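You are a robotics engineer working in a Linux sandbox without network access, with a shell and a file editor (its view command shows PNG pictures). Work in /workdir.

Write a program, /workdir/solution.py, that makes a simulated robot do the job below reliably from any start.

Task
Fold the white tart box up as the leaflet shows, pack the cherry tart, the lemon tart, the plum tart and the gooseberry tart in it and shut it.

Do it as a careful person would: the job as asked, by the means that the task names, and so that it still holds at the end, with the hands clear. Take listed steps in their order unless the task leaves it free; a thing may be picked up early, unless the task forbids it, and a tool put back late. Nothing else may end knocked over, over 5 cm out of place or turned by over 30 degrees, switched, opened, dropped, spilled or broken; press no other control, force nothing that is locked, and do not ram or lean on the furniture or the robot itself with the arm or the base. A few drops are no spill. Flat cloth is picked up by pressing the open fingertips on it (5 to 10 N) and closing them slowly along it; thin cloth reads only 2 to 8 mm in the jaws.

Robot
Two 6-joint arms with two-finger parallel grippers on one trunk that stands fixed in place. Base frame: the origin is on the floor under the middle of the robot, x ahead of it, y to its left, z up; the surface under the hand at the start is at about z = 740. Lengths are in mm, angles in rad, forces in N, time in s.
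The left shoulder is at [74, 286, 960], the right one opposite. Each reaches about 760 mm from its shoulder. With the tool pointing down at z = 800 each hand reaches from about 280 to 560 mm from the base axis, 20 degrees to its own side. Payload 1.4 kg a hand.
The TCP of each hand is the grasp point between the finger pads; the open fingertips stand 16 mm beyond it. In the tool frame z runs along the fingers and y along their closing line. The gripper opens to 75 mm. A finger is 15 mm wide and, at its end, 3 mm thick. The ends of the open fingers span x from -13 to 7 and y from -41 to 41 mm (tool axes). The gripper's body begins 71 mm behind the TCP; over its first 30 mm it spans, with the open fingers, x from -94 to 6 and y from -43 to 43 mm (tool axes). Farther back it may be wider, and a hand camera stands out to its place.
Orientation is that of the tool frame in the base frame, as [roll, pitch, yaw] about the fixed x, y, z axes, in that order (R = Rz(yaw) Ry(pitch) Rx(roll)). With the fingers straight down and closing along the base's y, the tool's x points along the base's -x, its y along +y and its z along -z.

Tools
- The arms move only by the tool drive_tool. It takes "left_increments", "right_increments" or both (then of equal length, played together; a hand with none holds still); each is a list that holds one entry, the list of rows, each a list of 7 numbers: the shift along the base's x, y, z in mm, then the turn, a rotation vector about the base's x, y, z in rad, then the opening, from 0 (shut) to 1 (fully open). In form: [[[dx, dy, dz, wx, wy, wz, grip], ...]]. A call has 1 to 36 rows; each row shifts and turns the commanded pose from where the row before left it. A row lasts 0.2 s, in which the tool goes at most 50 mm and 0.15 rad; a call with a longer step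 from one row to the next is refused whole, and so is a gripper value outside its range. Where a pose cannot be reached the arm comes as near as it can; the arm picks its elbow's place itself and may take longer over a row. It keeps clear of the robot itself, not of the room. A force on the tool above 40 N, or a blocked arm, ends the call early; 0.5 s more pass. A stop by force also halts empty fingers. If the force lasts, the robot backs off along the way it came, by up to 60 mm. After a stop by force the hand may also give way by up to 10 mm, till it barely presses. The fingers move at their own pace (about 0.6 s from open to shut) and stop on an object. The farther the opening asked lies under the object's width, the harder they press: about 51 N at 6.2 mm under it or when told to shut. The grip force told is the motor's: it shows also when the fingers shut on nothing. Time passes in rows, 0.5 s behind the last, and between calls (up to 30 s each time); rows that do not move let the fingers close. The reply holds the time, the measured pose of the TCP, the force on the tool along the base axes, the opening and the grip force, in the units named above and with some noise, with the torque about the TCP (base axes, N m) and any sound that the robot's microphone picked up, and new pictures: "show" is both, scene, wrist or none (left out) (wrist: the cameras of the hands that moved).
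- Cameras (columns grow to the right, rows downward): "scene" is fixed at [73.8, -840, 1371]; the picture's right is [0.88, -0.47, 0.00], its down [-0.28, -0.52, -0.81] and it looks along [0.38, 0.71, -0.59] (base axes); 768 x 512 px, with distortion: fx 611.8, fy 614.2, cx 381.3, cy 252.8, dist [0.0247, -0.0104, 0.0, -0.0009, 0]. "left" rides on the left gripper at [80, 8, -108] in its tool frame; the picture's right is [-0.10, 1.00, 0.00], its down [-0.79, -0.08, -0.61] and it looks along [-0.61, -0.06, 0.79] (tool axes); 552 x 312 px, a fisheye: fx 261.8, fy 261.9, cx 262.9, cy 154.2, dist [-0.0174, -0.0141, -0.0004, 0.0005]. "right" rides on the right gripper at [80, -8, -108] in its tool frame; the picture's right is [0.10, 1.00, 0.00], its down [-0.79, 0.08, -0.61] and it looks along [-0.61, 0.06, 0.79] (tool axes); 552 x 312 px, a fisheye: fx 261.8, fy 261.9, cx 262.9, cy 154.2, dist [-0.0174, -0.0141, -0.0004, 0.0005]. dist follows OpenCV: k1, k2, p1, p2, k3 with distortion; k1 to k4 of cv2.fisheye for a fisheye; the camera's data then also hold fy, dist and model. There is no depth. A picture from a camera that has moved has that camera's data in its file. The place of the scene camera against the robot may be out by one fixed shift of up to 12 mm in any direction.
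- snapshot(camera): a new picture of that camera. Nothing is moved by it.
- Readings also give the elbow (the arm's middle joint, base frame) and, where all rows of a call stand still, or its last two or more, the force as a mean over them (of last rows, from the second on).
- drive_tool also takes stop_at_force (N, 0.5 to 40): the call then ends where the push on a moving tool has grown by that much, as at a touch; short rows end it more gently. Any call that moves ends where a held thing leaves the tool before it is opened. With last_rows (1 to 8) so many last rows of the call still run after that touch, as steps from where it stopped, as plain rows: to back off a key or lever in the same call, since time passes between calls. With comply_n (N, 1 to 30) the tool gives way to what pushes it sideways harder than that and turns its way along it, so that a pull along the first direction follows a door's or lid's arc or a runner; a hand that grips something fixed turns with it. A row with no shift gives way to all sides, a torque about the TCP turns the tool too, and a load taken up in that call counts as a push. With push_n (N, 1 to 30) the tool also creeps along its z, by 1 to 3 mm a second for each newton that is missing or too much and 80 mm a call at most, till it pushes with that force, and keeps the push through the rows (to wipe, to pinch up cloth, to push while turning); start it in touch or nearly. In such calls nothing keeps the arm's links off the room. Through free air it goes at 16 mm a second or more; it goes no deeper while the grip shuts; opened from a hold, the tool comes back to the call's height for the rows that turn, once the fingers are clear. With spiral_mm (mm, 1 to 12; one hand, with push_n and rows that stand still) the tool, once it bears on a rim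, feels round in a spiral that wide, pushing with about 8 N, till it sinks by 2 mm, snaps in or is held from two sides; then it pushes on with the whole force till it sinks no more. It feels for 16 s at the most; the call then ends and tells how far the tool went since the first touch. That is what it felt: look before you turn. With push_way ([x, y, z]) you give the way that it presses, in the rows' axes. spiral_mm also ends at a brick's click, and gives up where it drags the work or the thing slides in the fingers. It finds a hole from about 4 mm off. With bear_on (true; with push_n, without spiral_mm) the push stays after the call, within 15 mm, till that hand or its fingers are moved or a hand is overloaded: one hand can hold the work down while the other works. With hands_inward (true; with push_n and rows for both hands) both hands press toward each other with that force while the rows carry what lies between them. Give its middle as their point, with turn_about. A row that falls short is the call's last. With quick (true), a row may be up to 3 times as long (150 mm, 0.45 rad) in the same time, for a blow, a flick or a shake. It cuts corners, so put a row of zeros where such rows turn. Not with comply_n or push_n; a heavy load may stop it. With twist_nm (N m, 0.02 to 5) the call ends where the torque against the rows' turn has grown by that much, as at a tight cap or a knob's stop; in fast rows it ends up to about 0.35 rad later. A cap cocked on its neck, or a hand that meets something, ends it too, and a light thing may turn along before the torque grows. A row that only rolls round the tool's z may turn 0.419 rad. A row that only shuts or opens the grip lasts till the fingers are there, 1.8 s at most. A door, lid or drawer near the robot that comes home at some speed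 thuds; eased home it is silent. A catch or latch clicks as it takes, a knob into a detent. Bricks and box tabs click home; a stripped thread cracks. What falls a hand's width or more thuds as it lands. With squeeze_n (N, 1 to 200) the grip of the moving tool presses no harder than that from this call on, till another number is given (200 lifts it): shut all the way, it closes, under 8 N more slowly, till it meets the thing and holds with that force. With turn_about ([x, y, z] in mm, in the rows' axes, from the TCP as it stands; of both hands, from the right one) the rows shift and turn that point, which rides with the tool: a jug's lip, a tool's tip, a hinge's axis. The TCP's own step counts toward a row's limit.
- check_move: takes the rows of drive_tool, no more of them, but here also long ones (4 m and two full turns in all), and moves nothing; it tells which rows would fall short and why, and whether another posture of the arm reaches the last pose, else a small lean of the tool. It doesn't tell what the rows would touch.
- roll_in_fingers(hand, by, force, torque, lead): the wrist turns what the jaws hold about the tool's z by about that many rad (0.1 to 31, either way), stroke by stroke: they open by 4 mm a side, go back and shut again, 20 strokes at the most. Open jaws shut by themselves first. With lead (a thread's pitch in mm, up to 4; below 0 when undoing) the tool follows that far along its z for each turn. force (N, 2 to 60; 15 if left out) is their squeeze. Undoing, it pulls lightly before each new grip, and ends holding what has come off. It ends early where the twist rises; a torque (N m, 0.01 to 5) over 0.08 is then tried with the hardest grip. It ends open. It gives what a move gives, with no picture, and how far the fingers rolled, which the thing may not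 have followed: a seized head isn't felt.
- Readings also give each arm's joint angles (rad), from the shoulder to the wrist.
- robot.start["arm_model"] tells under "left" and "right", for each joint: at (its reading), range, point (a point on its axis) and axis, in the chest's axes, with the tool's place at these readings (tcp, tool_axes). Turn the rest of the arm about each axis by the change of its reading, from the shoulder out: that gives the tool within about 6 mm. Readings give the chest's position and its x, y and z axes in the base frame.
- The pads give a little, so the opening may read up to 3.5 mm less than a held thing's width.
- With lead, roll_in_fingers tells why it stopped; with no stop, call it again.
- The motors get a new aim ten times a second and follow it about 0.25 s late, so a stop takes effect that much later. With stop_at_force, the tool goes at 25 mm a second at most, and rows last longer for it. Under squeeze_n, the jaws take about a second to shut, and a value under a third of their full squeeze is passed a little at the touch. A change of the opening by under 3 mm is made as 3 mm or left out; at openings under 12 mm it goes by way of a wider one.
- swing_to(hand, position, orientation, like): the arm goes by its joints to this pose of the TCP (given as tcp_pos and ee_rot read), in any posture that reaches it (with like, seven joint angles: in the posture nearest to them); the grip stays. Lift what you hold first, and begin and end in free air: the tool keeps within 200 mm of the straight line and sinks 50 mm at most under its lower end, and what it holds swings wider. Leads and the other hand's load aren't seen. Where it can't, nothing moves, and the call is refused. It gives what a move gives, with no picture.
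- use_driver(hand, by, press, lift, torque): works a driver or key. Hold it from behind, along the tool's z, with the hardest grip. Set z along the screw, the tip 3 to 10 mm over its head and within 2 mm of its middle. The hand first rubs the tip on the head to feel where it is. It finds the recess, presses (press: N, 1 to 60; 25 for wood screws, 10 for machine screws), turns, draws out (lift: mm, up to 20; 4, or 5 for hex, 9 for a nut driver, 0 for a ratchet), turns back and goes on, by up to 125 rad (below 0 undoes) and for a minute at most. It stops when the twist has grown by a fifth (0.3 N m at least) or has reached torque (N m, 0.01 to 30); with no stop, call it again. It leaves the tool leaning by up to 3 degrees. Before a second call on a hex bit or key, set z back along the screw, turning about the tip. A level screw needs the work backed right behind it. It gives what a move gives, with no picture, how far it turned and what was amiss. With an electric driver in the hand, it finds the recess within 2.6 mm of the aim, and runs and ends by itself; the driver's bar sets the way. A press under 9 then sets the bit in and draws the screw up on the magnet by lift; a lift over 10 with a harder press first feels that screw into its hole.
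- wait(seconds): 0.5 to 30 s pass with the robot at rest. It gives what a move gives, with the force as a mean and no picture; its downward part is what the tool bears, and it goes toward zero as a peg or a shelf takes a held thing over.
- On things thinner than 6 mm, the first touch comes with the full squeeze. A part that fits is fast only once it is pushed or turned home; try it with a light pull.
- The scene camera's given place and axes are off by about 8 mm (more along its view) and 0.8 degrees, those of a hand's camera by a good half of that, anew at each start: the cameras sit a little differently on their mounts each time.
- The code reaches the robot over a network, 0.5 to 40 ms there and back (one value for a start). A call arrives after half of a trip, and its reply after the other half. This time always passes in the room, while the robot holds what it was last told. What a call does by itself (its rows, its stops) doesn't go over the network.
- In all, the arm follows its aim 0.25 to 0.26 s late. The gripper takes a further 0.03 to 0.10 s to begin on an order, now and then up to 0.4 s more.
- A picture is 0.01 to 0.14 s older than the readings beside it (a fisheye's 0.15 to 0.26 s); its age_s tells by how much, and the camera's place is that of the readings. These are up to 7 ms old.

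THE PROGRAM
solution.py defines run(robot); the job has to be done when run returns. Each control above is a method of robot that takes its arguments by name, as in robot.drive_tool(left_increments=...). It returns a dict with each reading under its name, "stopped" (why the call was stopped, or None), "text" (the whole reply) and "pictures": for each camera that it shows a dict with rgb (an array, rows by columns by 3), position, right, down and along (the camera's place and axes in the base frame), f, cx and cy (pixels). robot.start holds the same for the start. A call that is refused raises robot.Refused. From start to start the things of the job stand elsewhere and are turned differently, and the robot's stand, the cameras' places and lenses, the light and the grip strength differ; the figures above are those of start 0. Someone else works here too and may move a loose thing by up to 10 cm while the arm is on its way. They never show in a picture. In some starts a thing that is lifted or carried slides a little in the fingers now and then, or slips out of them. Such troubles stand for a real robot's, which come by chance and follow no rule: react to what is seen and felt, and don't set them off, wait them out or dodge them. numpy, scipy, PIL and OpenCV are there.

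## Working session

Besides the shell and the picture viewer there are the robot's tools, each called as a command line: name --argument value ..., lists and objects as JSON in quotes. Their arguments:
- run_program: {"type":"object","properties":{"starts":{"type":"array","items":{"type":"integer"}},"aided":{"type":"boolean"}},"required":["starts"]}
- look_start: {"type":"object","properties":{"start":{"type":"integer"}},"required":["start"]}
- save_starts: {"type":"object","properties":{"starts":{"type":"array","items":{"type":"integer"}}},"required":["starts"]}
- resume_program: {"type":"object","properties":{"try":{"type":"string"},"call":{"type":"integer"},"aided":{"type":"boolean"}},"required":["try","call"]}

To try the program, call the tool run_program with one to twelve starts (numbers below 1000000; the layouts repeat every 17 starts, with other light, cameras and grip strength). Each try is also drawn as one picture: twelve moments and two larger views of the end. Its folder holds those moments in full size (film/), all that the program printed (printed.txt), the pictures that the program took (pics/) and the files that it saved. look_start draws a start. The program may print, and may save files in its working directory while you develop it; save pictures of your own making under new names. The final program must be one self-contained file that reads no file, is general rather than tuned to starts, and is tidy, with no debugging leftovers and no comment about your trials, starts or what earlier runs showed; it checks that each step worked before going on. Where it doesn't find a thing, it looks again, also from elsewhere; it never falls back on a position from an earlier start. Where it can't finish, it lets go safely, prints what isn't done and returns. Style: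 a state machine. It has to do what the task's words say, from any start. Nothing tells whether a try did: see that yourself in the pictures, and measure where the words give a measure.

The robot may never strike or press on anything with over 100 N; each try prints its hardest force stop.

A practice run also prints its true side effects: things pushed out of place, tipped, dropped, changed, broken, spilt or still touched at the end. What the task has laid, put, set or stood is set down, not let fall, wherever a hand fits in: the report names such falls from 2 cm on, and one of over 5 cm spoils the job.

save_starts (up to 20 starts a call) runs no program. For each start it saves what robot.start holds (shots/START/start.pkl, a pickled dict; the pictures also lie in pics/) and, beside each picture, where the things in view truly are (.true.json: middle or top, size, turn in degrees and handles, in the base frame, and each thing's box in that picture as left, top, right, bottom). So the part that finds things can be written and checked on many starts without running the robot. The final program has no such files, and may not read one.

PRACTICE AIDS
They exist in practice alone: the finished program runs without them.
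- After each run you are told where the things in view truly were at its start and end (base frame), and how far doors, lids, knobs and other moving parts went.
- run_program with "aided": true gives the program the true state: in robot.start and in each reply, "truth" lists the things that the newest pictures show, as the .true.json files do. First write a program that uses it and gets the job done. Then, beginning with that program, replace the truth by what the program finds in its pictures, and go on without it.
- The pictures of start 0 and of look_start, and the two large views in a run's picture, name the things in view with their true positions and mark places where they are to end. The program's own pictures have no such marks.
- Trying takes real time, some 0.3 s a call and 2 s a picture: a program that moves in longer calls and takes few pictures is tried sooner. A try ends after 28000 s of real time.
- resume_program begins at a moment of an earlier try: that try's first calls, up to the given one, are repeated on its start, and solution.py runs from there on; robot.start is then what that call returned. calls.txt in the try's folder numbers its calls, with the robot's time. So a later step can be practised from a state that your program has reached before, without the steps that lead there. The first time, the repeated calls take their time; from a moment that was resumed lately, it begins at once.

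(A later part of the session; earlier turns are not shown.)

```bash
cd /workdir/w; wc src/*.py; cat src/a_arm.py
```

```text
   226   1363   9393 src/a_arm.py
   499   3417  26042 src/b_see.py
   116    799   6303 src/b_table.py
   121    642   5534 src/c_move.py
   504   3495  24766 src/d_plan.py
   259   1639  13666 src/e_job.py
   597   3055  28329 src/f_steps.py
  2322  14410 114033 total
"""Folds the white tart box, packs the four tarts in it and shuts it.

Lengths are in mm, forces in N, joint angles in rad; tool and fold angles are in degrees.
"""
import contextlib
import copy
import functools
import itertools
from collections import Counter, namedtuple

import cv2
import numpy as np
from scipy.spatial.distance import cdist
from scipy.spatial.transform import Rotation

X, Y, Z = np.eye(3)
TABLE = 740.0
HANDS = ('left', 'right')


class Trouble(Exception):
    """The job cannot go on."""


class Upset(Exception):
    """Things are not as the step in hand took them to be."""


# ---------------------------------------------------------------- geometry

def vec(*v):
    return np.array(v, float)


def unit(v):
    return v / (np.linalg.norm(v, axis=-1, keepdims=True) + 1e-12)


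def sin(deg):
    return np.sin(np.radians(deg))


def cos(deg):
    return np.cos(np.radians(deg))


def rot(w):
    return cv2.Rodrigues(np.array(w, float))[0]


def turn(axis, deg):
    return rot(axis * np.radians(deg))


def rotvec(R):
    return Rotation.from_matrix(R).as_rotvec()


def ori(yaw=0, pitch=0, roll=0):
    """Tool axes: fingers down and camera toward -x at zero; pitch leans the hand to the camera's side."""
    return turn(Z, yaw) @ turn(X, roll) @ turn(Y, 180 - pitch)


def other(hand):
    return HANDS[hand == 'left']


# ---------------------------------------------------------------- the arms

JOINTS = [0, 1, 3, 4, 5, 6]
SERVO = vec(80, 80, 80, 10, 10, 10) * 1000
FLEX = vec(0.05, 0.05, 0.12, 0.07, 0.07, 0.1) / SERVO
FRICTION = vec(3.5, 12, 7.5, 6.5, 7.5, 5.5) / 1000
LEVER = vec(1.5, 2, 1.5, 1, 1, 0.5)
SHOULDER, UPPER, FORE, WRIST, ELBOW_SET = 20.0, 264.0, 252.24, 74.0, 0.2402
WRIST_IN_TOOL = vec(-44.05, 0, -166.3)
OPEN, AJAR = 75.0, 30.0
TIP = vec(0, 0, 16)
PALM = vec(-94, 0, -62)

# Spheres that wrap a hand and forearm: link, centre, radius, and the way they ride with the fingers.
HULL = np.array(
    [(0, x, s * y, z, r, s * ride) for s in (-1, 1) for x, y, z, r, ride in (
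        (-3, 2, 10, 7, 1), (-7, 6, -18, 11, 1), (-5, 14, -46, 12, 1), (-35, 8, -42, 12, 1),
        (-90, 25, -62, 7, -1), (2, 33, -76, 6, 1), (-50, 44, -86, 8, 0), (-92, 33, -82, 9, 0))]
    + [(0, -44, 0, -100, 28, 0), (0, -43, 0, -159, 32, 0), (0, 88, 0, -124, 15, 0), (0, 40, 0, -125, 9, 0),
       (1, 72, 0, 0, 32, 0), (1, 13, 0, 4, 31, 0), (2, 0, 8, 8, 48, 0), (2, 0, 70, 50, 31, 0),
       (3, 0, 9, -14, 49, 0), (3, 0, 0, -95, 32, 0), (3, 0, 0, -170, 30, 0)])
HULL_LINK, HULL_RADIUS = HULL[:, 0].astype(int), HULL[:, 4]

Way = namedtuple('Way', 'at R opening force point', defaults=(np.zeros(3), TIP))
Way.__doc__ = 'The tool with axes R, its own spot `point` at `at`, exerting `force` there.'


class Arm:
    """One arm: its kinematics, what is known of its errors, and what it was last told."""

    def __init__(self, name, start):
        self.name = name
        self.side = 1 if name == 'left' else -1
        self.root = vec(60, 300 * self.side, 960)
        self.limits = np.array(start['arm_model'][name]['range'])[JOINTS]
        self.errors = np.zeros(18)
        self.holding = None
        self.read(start)
        self.let_go()

    def read(self, reply):
        self.q = np.array(reply[self.name + '_joint angles'])[JOINTS]
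        self.tcp = np.array(reply[self.name + '_tcp_pos'])
        self.axes = Rotation.from_euler('xyz', reply[self.name + '_ee_rot']).as_matrix()
        self.opening, self.grip = reply[self.name + '_opening'], reply[self.name + '_grip_force']
        self.borne = reply[self.name + '_force'][2]

    def let_go(self):
        """Takes the present readings as the command, as the robot does after a stop."""
        self.command = self.tcp, self.axes
        self.aim = self.q.copy()
        self.lead = np.zeros(6)
        self.torque = np.zeros(6)
        self.force = np.zeros(3)
        self.asked = min(self.opening, OPEN)

    @property
    def offset(self):
        return self.errors[:6] + self.errors[6:12]

    def true_joints(self):
        return self.q + self.offset - FLEX * self.torque

    def told(self, q, torque):
        """The joint angles to ask for, so that the joints stand at q under these torques."""
        return q - self.offset + (FLEX + 1 / SERVO) * torque

    def forward(self, q):
        """The TCP, the tool's axes, and a point on and the direction of each joint's axis."""
        s = self.side
        out = vec(np.cos(q[0]), -s * np.sin(q[0]), 0)
        across = vec(-out[1], out[0], 0)
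        link = lambda a: np.sin(a) * out + np.cos(a) * Z
        shoulder = self.root + SHOULDER * out
        elbow = shoulder + UPPER * link(q[1])
        cuff = elbow + FORE * link(q[1] + q[2] - ELBOW_SET)
        lean = q[1] + q[2] + q[3]
        wrist = cuff + WRIST * link(lean)
        n = link(lean + np.pi / 2)
        z = np.sin(q[4]) * link(lean) - s * np.cos(q[4]) * across
        m = np.cos(q[4]) * s * link(lean) + np.sin(q[4]) * across
        c6, s6 = np.cos(q[5]), s * np.sin(q[5])
        R = np.array([c6 * n - s6 * m, s6 * n + c6 * m, z]).T
        return (wrist - R @ WRIST_IN_TOOL, R, np.array([self.root, shoulder, elbow, cuff, wrist, wrist]),
                np.array([-s * Z, across, across, across, -s * n, -s * z]))

    def inverse(self, tcp, R):
        """The joint angles for a pose, and the reach that is left over."""
        s = self.side
        w = tcp + R @ WRIST_IN_TOOL - self.root
        a = np.arctan2(w[1], w[0])
        out, across, z = vec(np.cos(a), np.sin(a), 0), vec(-np.sin(a), np.cos(a), 0), R[:, 2]
        lean = np.arctan2(z @ out, z[2]) % (2 * np.pi)
        n = np.cos(lean) * out - np.sin(lean) * Z
        r, h = w @ out - SHOULDER - WRIST * np.sin(lean), w[2] - WRIST * np.cos(lean)
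        d = np.hypot(r, h)
        bend = np.arccos(np.clip((d * d - UPPER ** 2 - FORE ** 2) / (2 * UPPER * FORE), -1, 1))
        up = np.arctan2(r, h) - np.arctan2(FORE * np.sin(bend), UPPER + FORE * np.cos(bend))
        q = vec(-s * a, up, bend + ELBOW_SET, lean - up - bend - ELBOW_SET,
                np.arccos(np.clip(-s * z @ across, -1, 1)), s * np.arctan2(n @ R[:, 1], n @ R[:, 0]))
        return q, UPPER + FORE - d

    def solve(self, way):
        """True joint angles and joint torques for a way point, and how far it is from being out of reach."""
        q, spare = self.inverse(way.at - way.R @ way.point, way.R)
        torque = np.zeros(6)
        if np.any(way.force):
            _, _, points, axes = self.forward(q)
            torque = np.cross(axes, way.at - points) @ way.force
        told = self.told(q, torque)
        low, high = np.minimum(told, q - self.offset + 0.03), np.maximum(told, q - self.offset - 0.03)
        room = min((low - self.limits[:, 0]).min(), (self.limits[:, 1] - high).min(), low[2] - ELBOW_SET - 0.2)
        return q, torque, min(200 * room + min(spare, 0), 100 * (0.52 - np.linalg.norm(torque / SERVO * LEVER)))

    def links(self, q):
        """Origins and axes of the tool, the wrist, the cuff and the forearm."""
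        tcp, R, points, axes = self.forward(q)
        pairs = ((self.side * axes[4], R[:, 2]), (axes[3], unit(points[4] - points[3])),
                 (axes[3], unit(points[3] - points[2])))
        return points[[0, 4, 3, 3]] + np.outer([1, 0, 0, 0], tcp - points[0]), \
            np.array([R] + [np.array([x, np.cross(z, x), z]).T for x, z in pairs])

    def hull(self, q, opening):
        origins, frames = self.links(q)
        centres = HULL[:, 1:4] + np.outer(HULL[:, 5], Y) * opening / 2
        return origins[HULL_LINK] + np.einsum('nij,nj->ni', frames[HULL_LINK], centres)

    def here(self, point=TIP):
        """The way point that the arm is holding."""
        tcp, R = self.forward(self.aim + self.offset)[:2]
        return Way(tcp + R @ point, R, self.asked, self.force, point)

    def shortfall(self, way):
        """How far the tool is from a way point, and the further force that would take it there."""
        tcp, R, points, axes = self.forward(self.true_joints())
        miss = way.at - tcp - R @ way.point
        J = np.cross(axes, way.at - points)
        return miss, np.linalg.solve(J.T @ (J * (FLEX + 1 / SERVO)[:, None]), miss)

    def row(self, way):
        """The drive row that takes the arm on to a way point, with friction and give allowed for."""
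        q, self.torque, _ = self.solve(way)
        aim = q - self.offset
        self.lead = np.clip(self.lead + 8 * (aim - self.aim), -FRICTION, FRICTION)
        self.aim, self.force, self.asked = aim, way.force, 0 if self.holding else way.opening
        tcp, R = self.forward(self.told(q, self.torque) + self.lead)[:2]
        row = [*(tcp - self.command[0]), *rotvec(R @ self.command[1].T), np.clip(self.asked / OPEN, 0, 1)]
        self.command = tcp, R
        return np.array(row)

    def correct(self):
        """Makes up for what the joints fell short of their aim in free air; gives the miss at the fingertips."""
        miss = self.aim - self.q
        wrong = np.abs(miss) > 0.0015
        overshot = np.where(miss * self.lead < 0, 0.4 * miss.clip(-0.008, 0.008), 0)
        self.command = self.forward(self.aim + self.lead - (miss - overshot) * wrong)[:2]
        self.lead = np.where(wrong, np.sign(miss) * FRICTION, self.lead)
        (a, A), (b, B) = self.forward(self.aim)[:2], self.forward(self.q)[:2]
        return np.linalg.norm(a - b + (A - B) @ TIP)
```

```bash
cd /workdir/w; cat src/c_move.py
```

```text
# ---------------------------------------------------------------- moving

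def between(a, b, step, twist):
    """How many rows it takes from one way point to the next."""
    return max(1, int(np.ceil(max(
        np.linalg.norm(b.at - a.at) / step, np.linalg.norm(rotvec(b.R @ a.R.T)) / twist,
        np.linalg.norm(b.force - a.force) / 2.5))))


def blend(a, b, share):
    return Way(a.at + (b.at - a.at) * share, rot(rotvec(b.R @ a.R.T) * share) @ a.R, b.opening,
               a.force + (b.force - a.force) * share, b.point)


def by_point(way, point):
    """The same way point, told by another spot of the tool."""
    return way._replace(at=way.at + way.R @ (point - way.point), point=point)


class Rig:
    """The robot's two arms and cameras."""

    def __init__(self, robot):
        self.robot = robot
        self.arms = {h: Arm(h, robot.start) for h in HANDS}
        self.box = Tracker(self.arms, robot.start)
        self.table = Table(self.box)
        self.clicks = 0
        self.slipped = False

    def take(self, reply):
        for arm in self.arms.values():
            arm.read(reply)
        self.clicks += str(reply.get('heard')).count('click')
        return reply

    def drive(self, ways, **options):
        """Drives one row to each way point; tells whether all were played."""
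        rows = {h: [] for h in ways}
        for i in range(max(len(w) for w in ways.values())):
            steps = {h: self.arms[h].row(w[min(i, len(w) - 1)]) for h, w in ways.items()}
            parts = 1 + int(max(max(np.linalg.norm(s[:3]) / 49, np.linalg.norm(s[3:6]) / 0.148) for s in steps.values()))
            for h, step in steps.items():
                rows[h] += [np.r_[step[:6] / parts, step[6]].tolist()] * parts
        for first in range(0, len(rows[h]), 36):
            calls = {h + '_increments': [rows[h][first:first + 36]] for h in ways}
            reply = self.take(self.robot.drive_tool(**calls, show='none', **options))
            if reply['stopped'] or 'out of reach' in reply['text']:
                self.halt(ways, reply['stopped'])
                return False
        return True

    def halt(self, moving, reason):
        """A stop leaves both hands slack, so one that was pressing takes that up again."""
        pressing = {h: [arm.here()] for h, arm in self.arms.items() if reason and h not in moving and arm.force.any()}
        for h in HANDS if reason else moving:
            self.arms[h].let_go()
        if pressing:
            self.follow(pressing)
        self.slipped = 'left the tool' in str(reason)

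    def follow(self, paths, step=30.0, twist=0.11, **options):
        """Takes the hands along straight lines through their way points, in step with each other."""
        rows = {h: [] for h in paths}
        now = {h: self.arms[h].here() for h in paths}
        for i in range(max(len(p) for p in paths.values())):
            goals = {h: p[min(i, len(p) - 1)] for h, p in paths.items()}
            now = {h: by_point(now[h], goals[h].point) for h in paths}
            count = max(between(now[h], goals[h], step, twist) for h in paths)
            for h in paths:
                rows[h] += [blend(now[h], goals[h], (k + 1) / count) for k in range(count)]
            now = goals
        return self.drive(rows, **options)

    def insist(self, paths, **options):
        """Follows way points, and does so again if it was only the card slipping in the jaws that stopped it."""
        for _ in range(3):
            if self.follow(paths, **options):
                return True
            if not self.slipped:
                break
        return False

    def push_along(self, hand, ways, most, **options):
        """Follows way points against a load, pushing harder, up to `most`, wherever the tool falls short."""
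        extra = np.zeros(3)
        for way in ways:
            for _ in range(3):
                force = way.force + extra
                force *= min(1, most / (np.linalg.norm(force) + 1e-6))
                if not self.insist({hand: [way._replace(force=force)]}, step=8, **options):
                    return False
                miss, wanting = self.arms[hand].shortfall(way)
                extra = force - way.force + 0.7 * wanting * min(1, 5 / np.linalg.norm(wanting))
                if np.linalg.norm(miss) < 5:
                    break
        return True

    def swing(self, goals):
        """Takes the hands to their goals by even turns of the joints."""
        ends = {h: (self.arms[h].aim + self.arms[h].offset, self.arms[h].solve(g)[0]) for h, g in goals.items()}
        pace = vec(0.06, 0.06, 0.07, 0.09, 0.11, 0.11)
        count = 1 + int(max(np.linalg.norm((b - a) / pace) for a, b in ends.values()))
        return self.drive({h: [Way(*self.arms[h].forward(q)[:2], goals[h].opening, point=np.zeros(3))
                               for q in np.linspace(a, b, count + 1)[1:]] for h, (a, b) in ends.items()})

    def view(self, hand):
        view = View(self.robot.snapshot(camera=hand)['pictures'][hand], self.box.screens(hand, self.table.in_slots().values()))
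        self.box.forget_play(hand)
        self.box.see_fingers(hand, view)
        return view

    def settle(self, goals):
        """Brings hands that are in free air right to their way points."""
        self.follow({h: [goal] for h, goal in goals.items()})
        for _ in range(3):
            if max([self.arms[h].correct() for h in goals]) < 1.0:
                break
            self.drive({h: [goal] for h, goal in goals.items()})
```

```bash
cd /workdir/w; cat src/e_job.py
```

```text
# ---------------------------------------------------------------- planning and looking

def gap(a, b):
    """The least distance between the hulls of the two arms, each in several postures."""
    return (cdist(a.reshape(-1, 3), b.reshape(-1, 3))
            - np.tile(HULL_RADIUS, len(a))[:, None] - np.tile(HULL_RADIUS, len(b))).min()


def beyond(*parts):
    return np.linalg.norm(np.maximum(parts, 0), axis=0)


CARD_SQUEEZE, TART_SQUEEZE = 28, 3
TRAVEL_HEIGHTS, CARRY_HEIGHTS = (110, 165, 220, 275), (48, 85)
APPROACHES = ([[spot] for spot in ((0, 150), (90, 150), (-90, 150), (150, 30), (-150, 30), (175, -30))]
              + [[(u, -250), (u, v)] for u in (150, 175, 200, 225, -150, -175) for v in (-90, -20)])
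CARTON_LOOKOUTS = ((400, 190), (340, 230), (440, 170))
TABLE_LOOKOUTS = ((350, 200, -10, -20), (260, 300, 0, -20), (450, 380, 0, 20), (400, 230, -10, 0),
                  (350, 420, 15, -20), (480, 250, 0, 30), (380, 300, -25, 10))


class Worker(Rig):
    """Chooses among plans, travels between them, and looks for the carton and the tarts."""

    def __init__(self, robot):
        super().__init__(robot)
        self.carton_seen = False
        self.cramped = False
        self.unmoved = False
        self.rounds = 0
        self.dropped = {}

    def clearance(self, arm, hulls, touched=(), tart=None):
        """The least distance from an arm in these postures to its shoulder, the leaflet, the tarts and the carton."""
        x, y, z = np.moveaxis(hulls, -1, 0)
        gaps = [self.table.from_leaflet(hulls) + 15,
                beyond(np.hypot(x - arm.root[0], y - arm.root[1]) - 62, 860 - z) + 99 * (HULL_LINK > 0),
                z - TABLE + 99 * (HULL[:, 5] != 0) + 8]
        gaps += [beyond(np.hypot(x - foot[0], y - foot[1]) - TART_RADIUS, z - foot[2] - TART_HEIGHT) + 6
                 for name, foot in self.table.feet().items() if name != tart]
        return min((np.array(gaps) - HULL_RADIUS).min(), self.box.gap(hulls, touched))

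    def room(self, plan):
        """The least margin, roughly in mm, that a plan keeps to the arm's limits and to what is around."""
        arm, least, hulls, told = self.arms[plan.hand], 40, [], []
        for way in plan.ways():
            q, torque, room = arm.solve(way)
            pins = way.force[2] < -4 and way.at[2] < TABLE + 15
            least = min(least, room, way.at[0] - self.table.edge - 3 if pins else room)
            if least < 0:
                return least
            hulls.append(arm.hull(q, way.opening))
            told += [arm.hull(arm.told(q, torque), way.opening)] if torque.any() else []
        plan.hulls = np.array(hulls + told)
        trunk = beyond(plan.hulls[..., 0] - 170, np.abs(plan.hulls[..., 2] - 825) - 40) - HULL_RADIUS
        return min(least, trunk.min(), self.clearance(arm, np.array(hulls), plan.touched, getattr(plan, 'tart', None)))

    def ranked(self, plans):
        return sorted((x for x in ((self.room(p), p) for p in plans) if x[0] > 0), key=lambda x: -x[0])

    def accept(self, options, enough):
        """The best option of the first group that has one with room enough, or else the best of all."""
        most, best = 0, None
        for group in options:
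            most, best = max([(most, best)] + list(group), key=lambda x: x[0])
            if most > enough:
                break
        if not best:
            self.cramped = True
            raise Upset
        return best

    def choose(self, groups, enough=12):
        return self.accept((self.ranked(group) for group in groups), enough)

    def choose_pair(self, helpers, groups, enough=12):
        """Plans for a helping hand and a working hand that leave room for each other."""
        helping = functools.cache(lambda hand: self.ranked(helpers(hand)))
        return self.accept(([(min(room, spare, gap(helper.hulls, plan.hulls)), (helper, plan))
                             for room, plan in self.ranked(group)[:6] for spare, helper in helping(other(plan.hand))]
                            for group in groups), enough)

    def above(self, hand, way, height):
        """The way point lifted to a height, and drawn back as far as the arm needs for that."""
        way = way._replace(at=way.at + Z * max(0, TABLE + height - way.at[2]), force=np.zeros(3))
        inward = unit((self.arms[hand].root - way.at) * (1, 1, 0))
        for back, lean in sorted(itertools.product(range(0, 130, 10), range(0, 41, 4)), key=lambda x: x[0] + 3 * x[1]):
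            drawn = way._replace(at=way.at + back * inward, R=turn(np.cross(Z, inward), lean) @ way.R)
            if self.arms[hand].solve(drawn)[2] > 6:
                return drawn
        return way

    def passage(self, hand, start, goal):
        """The two ends of a swing that is high enough to clear the carton."""
        arm, options = self.arms[hand], []
        for height in TRAVEL_HEIGHTS:
            ends = [self.above(hand, way, height) for way in (start, goal)]
            hulls = [arm.hull(q, OPEN) for q in np.linspace(*(arm.solve(way)[0] for way in ends), 14)]
            options.append((self.box.gap(np.array(hulls), ()), ends))
            if options[-1][0] > 32:
                break
        return max(options, key=lambda x: x[0])[1]

    def go(self, goals):
        now = {h: self.arms[h].here(goals[h].point) for h in goals}
        if any(np.linalg.norm(now[h].at - g.at) > 45 or np.linalg.norm(rotvec(now[h].R @ g.R.T)) > 0.5
               for h, g in goals.items()):
            ends = {h: self.passage(h, now[h], g) for h, g in goals.items()}
            self.follow({h: [ends[h][0]] for h in goals})
            self.swing({h: ends[h][1] for h in goals})
        laden = any(arm.holding for arm in self.arms.values())
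        self.follow({h: [g, g] for h, g in goals.items()}, squeeze_n=TART_SQUEEZE if laden else 200)

    def routes(self, hand, goal, height):
        """Routes at this height: to a place on the table, or to the carton's side and only there up and over it."""
        start = self.arms[hand].here(goal.point)
        low = lambda way: self.above(hand, way._replace(at=way.at * (1, 1, 0)), height)
        if not self.in_carton(goal.at):
            yield Route(hand, [start, low(start), low(goal), goal])
        for spots, yaw in itertools.product(APPROACHES, range(-90, 121, 30)):
            vias = [low(start._replace(at=self.box.at(*spot, 0), R=turn(Z, yaw) @ start.R)) for spot in spots]
            yield Route(hand, [start, low(start), *vias, self.above(hand, vias[-1], goal.at[2] - TABLE - 25), goal])

    def carry(self, hand, goal):
        """Takes a tart along low and over the table, by the shortest route that keeps it off the carton and the others."""
        things = np.vstack([self.box.marks()] + [foot + 25 * Z for foot in self.table.feet().values()])
        away = np.r_[[42] * len(OWNER), [60] * len(self.table.feet())]
        nearest = min(self.table.edge + 30, self.arms[hand].here(goal.point).at[0], goal.at[0]) - 1
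        for slack, height in itertools.product((0, 5), CARRY_HEIGHTS * (not self.in_carton(self.arms[hand].tcp))):
            for route in sorted(self.routes(hand, goal, height), key=lambda route: route.length):
                line = np.array([way.at for way in route.ways()])
                if (line[:, 0].min() > nearest and (cdist(line, things) > away - slack).all()
                        and self.room(route) > 5 - slack and self.box.gap(route.hulls, ()) > 12 - slack):
                    return self.follow({hand: route.corners})

    def park(self, *hands):
        goals = {h: Way(vec(290, 400 * arm.side, 960), ori(0, 10), OPEN) for h, arm in self.arms.items()
                 if h in hands and (arm.tcp[2] < 950 or arm.tcp[1] * arm.side < 350)}
        if goals:
            self.go(goals)

    def open_up(self, *hands):
        """Opens the jaws where they are, so that they take no card along."""
        self.follow({h: [self.arms[h].here()._replace(opening=max(AJAR, self.arms[h].asked))] * 4 for h in hands})

    def withdraw(self):
        """Lifts the hands off whatever they are at."""
        self.open_up(*HANDS)
        self.follow({h: [self.above(h, arm.here(), 110)] for h, arm in self.arms.items()})

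    def release(self, plan, step=12):
        """Takes a hand off its work, whatever stops it on the way."""
        if not self.follow({plan.hand: plan.leave}, step=step):
            self.open_up(plan.hand)
            self.back_off({plan.hand: plan.leave[-1]})

    def back_off(self, goals):
        """Takes hands that were stopped into free air, and finds out where their commands stand."""
        self.swing(goals)
        self.settle(goals)

    def lookout(self, hand, x, y, yaw, pitch):
        arm = self.arms[hand]
        for height in (200, 250, 300):
            way = self.above(hand, Way(vec(x, y, TABLE), ori(yaw * arm.side, pitch), OPEN), height)
            if self.box.gap(arm.hull(arm.solve(way)[0], OPEN)[None], ()) > 60:
                break
        return way

    def look(self, hand):
        """Finds the carton in a picture; upsets the step if it is not about where it was thought to be."""
        box, view = self.box, self.view(hand)
        before = copy.copy(box)
        if not box.see_carton(hand, view, FAIR_FIT if self.unmoved else GOOD_FIT):
            box.search({hand: view}, 70, 16)
            if not box.see_carton(hand, view, CLEAR_FIT):
                box.origin, box.R = before.origin, before.R
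                self.carton_seen = False
        if not self.carton_seen or np.linalg.norm(box.origin - before.origin) > 30 or abs(box.yaw - before.yaw) > 10:
            raise Upset
        return view

    def survey(self, reach, twist):
        """Finds the carton anew, from high up and with every hand that is free."""
        box, arms = self.box, {h: arm for h, arm in self.arms.items() if not arm.holding}
        for x, y in CARTON_LOOKOUTS:
            self.go({h: self.lookout(h, x, box.at(0, -60, 0)[1] + y * arm.side, -10, 0) for h, arm in arms.items()})
            views, before = {h: self.view(h) for h in arms}, copy.copy(box)
            box.search(views, reach, twist)
            self.carton_seen = any([box.see_carton(h, views[h]) for h in arms])
            if self.carton_seen:
                self.unmoved = np.linalg.norm(box.origin - before.origin) < 8 and abs(box.yaw - before.yaw) < 3
                return self.park(*arms)
            box.origin, box.R = before.origin, before.R
        raise Trouble('the carton is not to be seen')

    def find_tarts(self, chart=False):
        """Looks over the table from more and more places, until all tarts that are not packed have been seen.

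        One that has left the jaws may lie face down near there; a fair view of its filling counts for more than that.
        """
        table, best = self.table, {}
        wanted = [name for name in FILLINGS if name not in table.packed]
        aside, self.rounds = (0, 1, -1)[self.rounds % 3], self.rounds + 1
        table.upturned.clear()
        for count, (x, y, yaw, pitch) in enumerate(TABLE_LOOKOUTS):
            self.go({h: self.lookout(h, x, (y + 45 * abs(aside)) * a.side, yaw + 20 * aside, pitch)
                     for h, a in self.arms.items()})
            for hand in HANDS:
                view = self.view(hand)
                if chart:
                    table.chart(hand, view)
                for name in wanted:
                    sightings = [(*table.match(hand, view, name, vec(480, 0, TABLE), 620), False)]
                    if name in self.dropped:
                        foot, score = table.match(hand, view, None, self.dropped[name], 220)
                        sightings.append((foot, 0.27 + score / 4, True))
                    for foot, score, upturned in sightings:
                        if score > best.get(name, (0.4,))[0]:
                            best[name] = score, foot, upturned
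            if count >= 3 * chart and len(best) == len(wanted) and min(seen[0] for seen in best.values()) > 0.65:
                break
        table.tarts = {name: foot for name, (_, foot, _) in best.items()}
        table.upturned = {name for name, (_, _, upturned) in best.items() if upturned}
        self.park(*HANDS)

    def spot_tart(self, hand, name):
        """Finds a tart near its known place in a new picture; gives how far it was from there."""
        table, view = self.table, self.view(hand)
        before = table.tarts.pop(name)
        foot, score = table.match(hand, view, name, before, 130)
        shift = np.linalg.norm(foot - before)
        if score < (0.15 if shift < 25 else 0.4):
            raise Upset
        table.tarts[name] = foot
        if name in table.upturned:
            self.dropped[name] = foot
        return shift

    def in_carton(self, foot):
        return np.abs((foot - self.box.origin) @ self.box.R)[:2].max() < 75

    def count_packed(self, hand, view):
        """Notes which tarts stand in their slots, and where the others in the carton are.

        They may stand farther from their slots once no more room is needed for another.
        """
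        box, table, spots = self.box, self.table, {}
        for name in FILLINGS:
            foot, score = table.match(hand, view, name, box.at(0, 0, CARD), 75)
            if score > 0.28 and self.in_carton(foot):
                table.packed.pop(name, None)
                table.tarts[name], spots[name] = foot, (foot - box.origin) @ box.R
        for name, spot in spots.items():
            if cdist([spot], SLOTS).min() < (12 if len(spots) == len(FILLINGS) else 9):
                table.packed[name] = spot
                del table.tarts[name]
```

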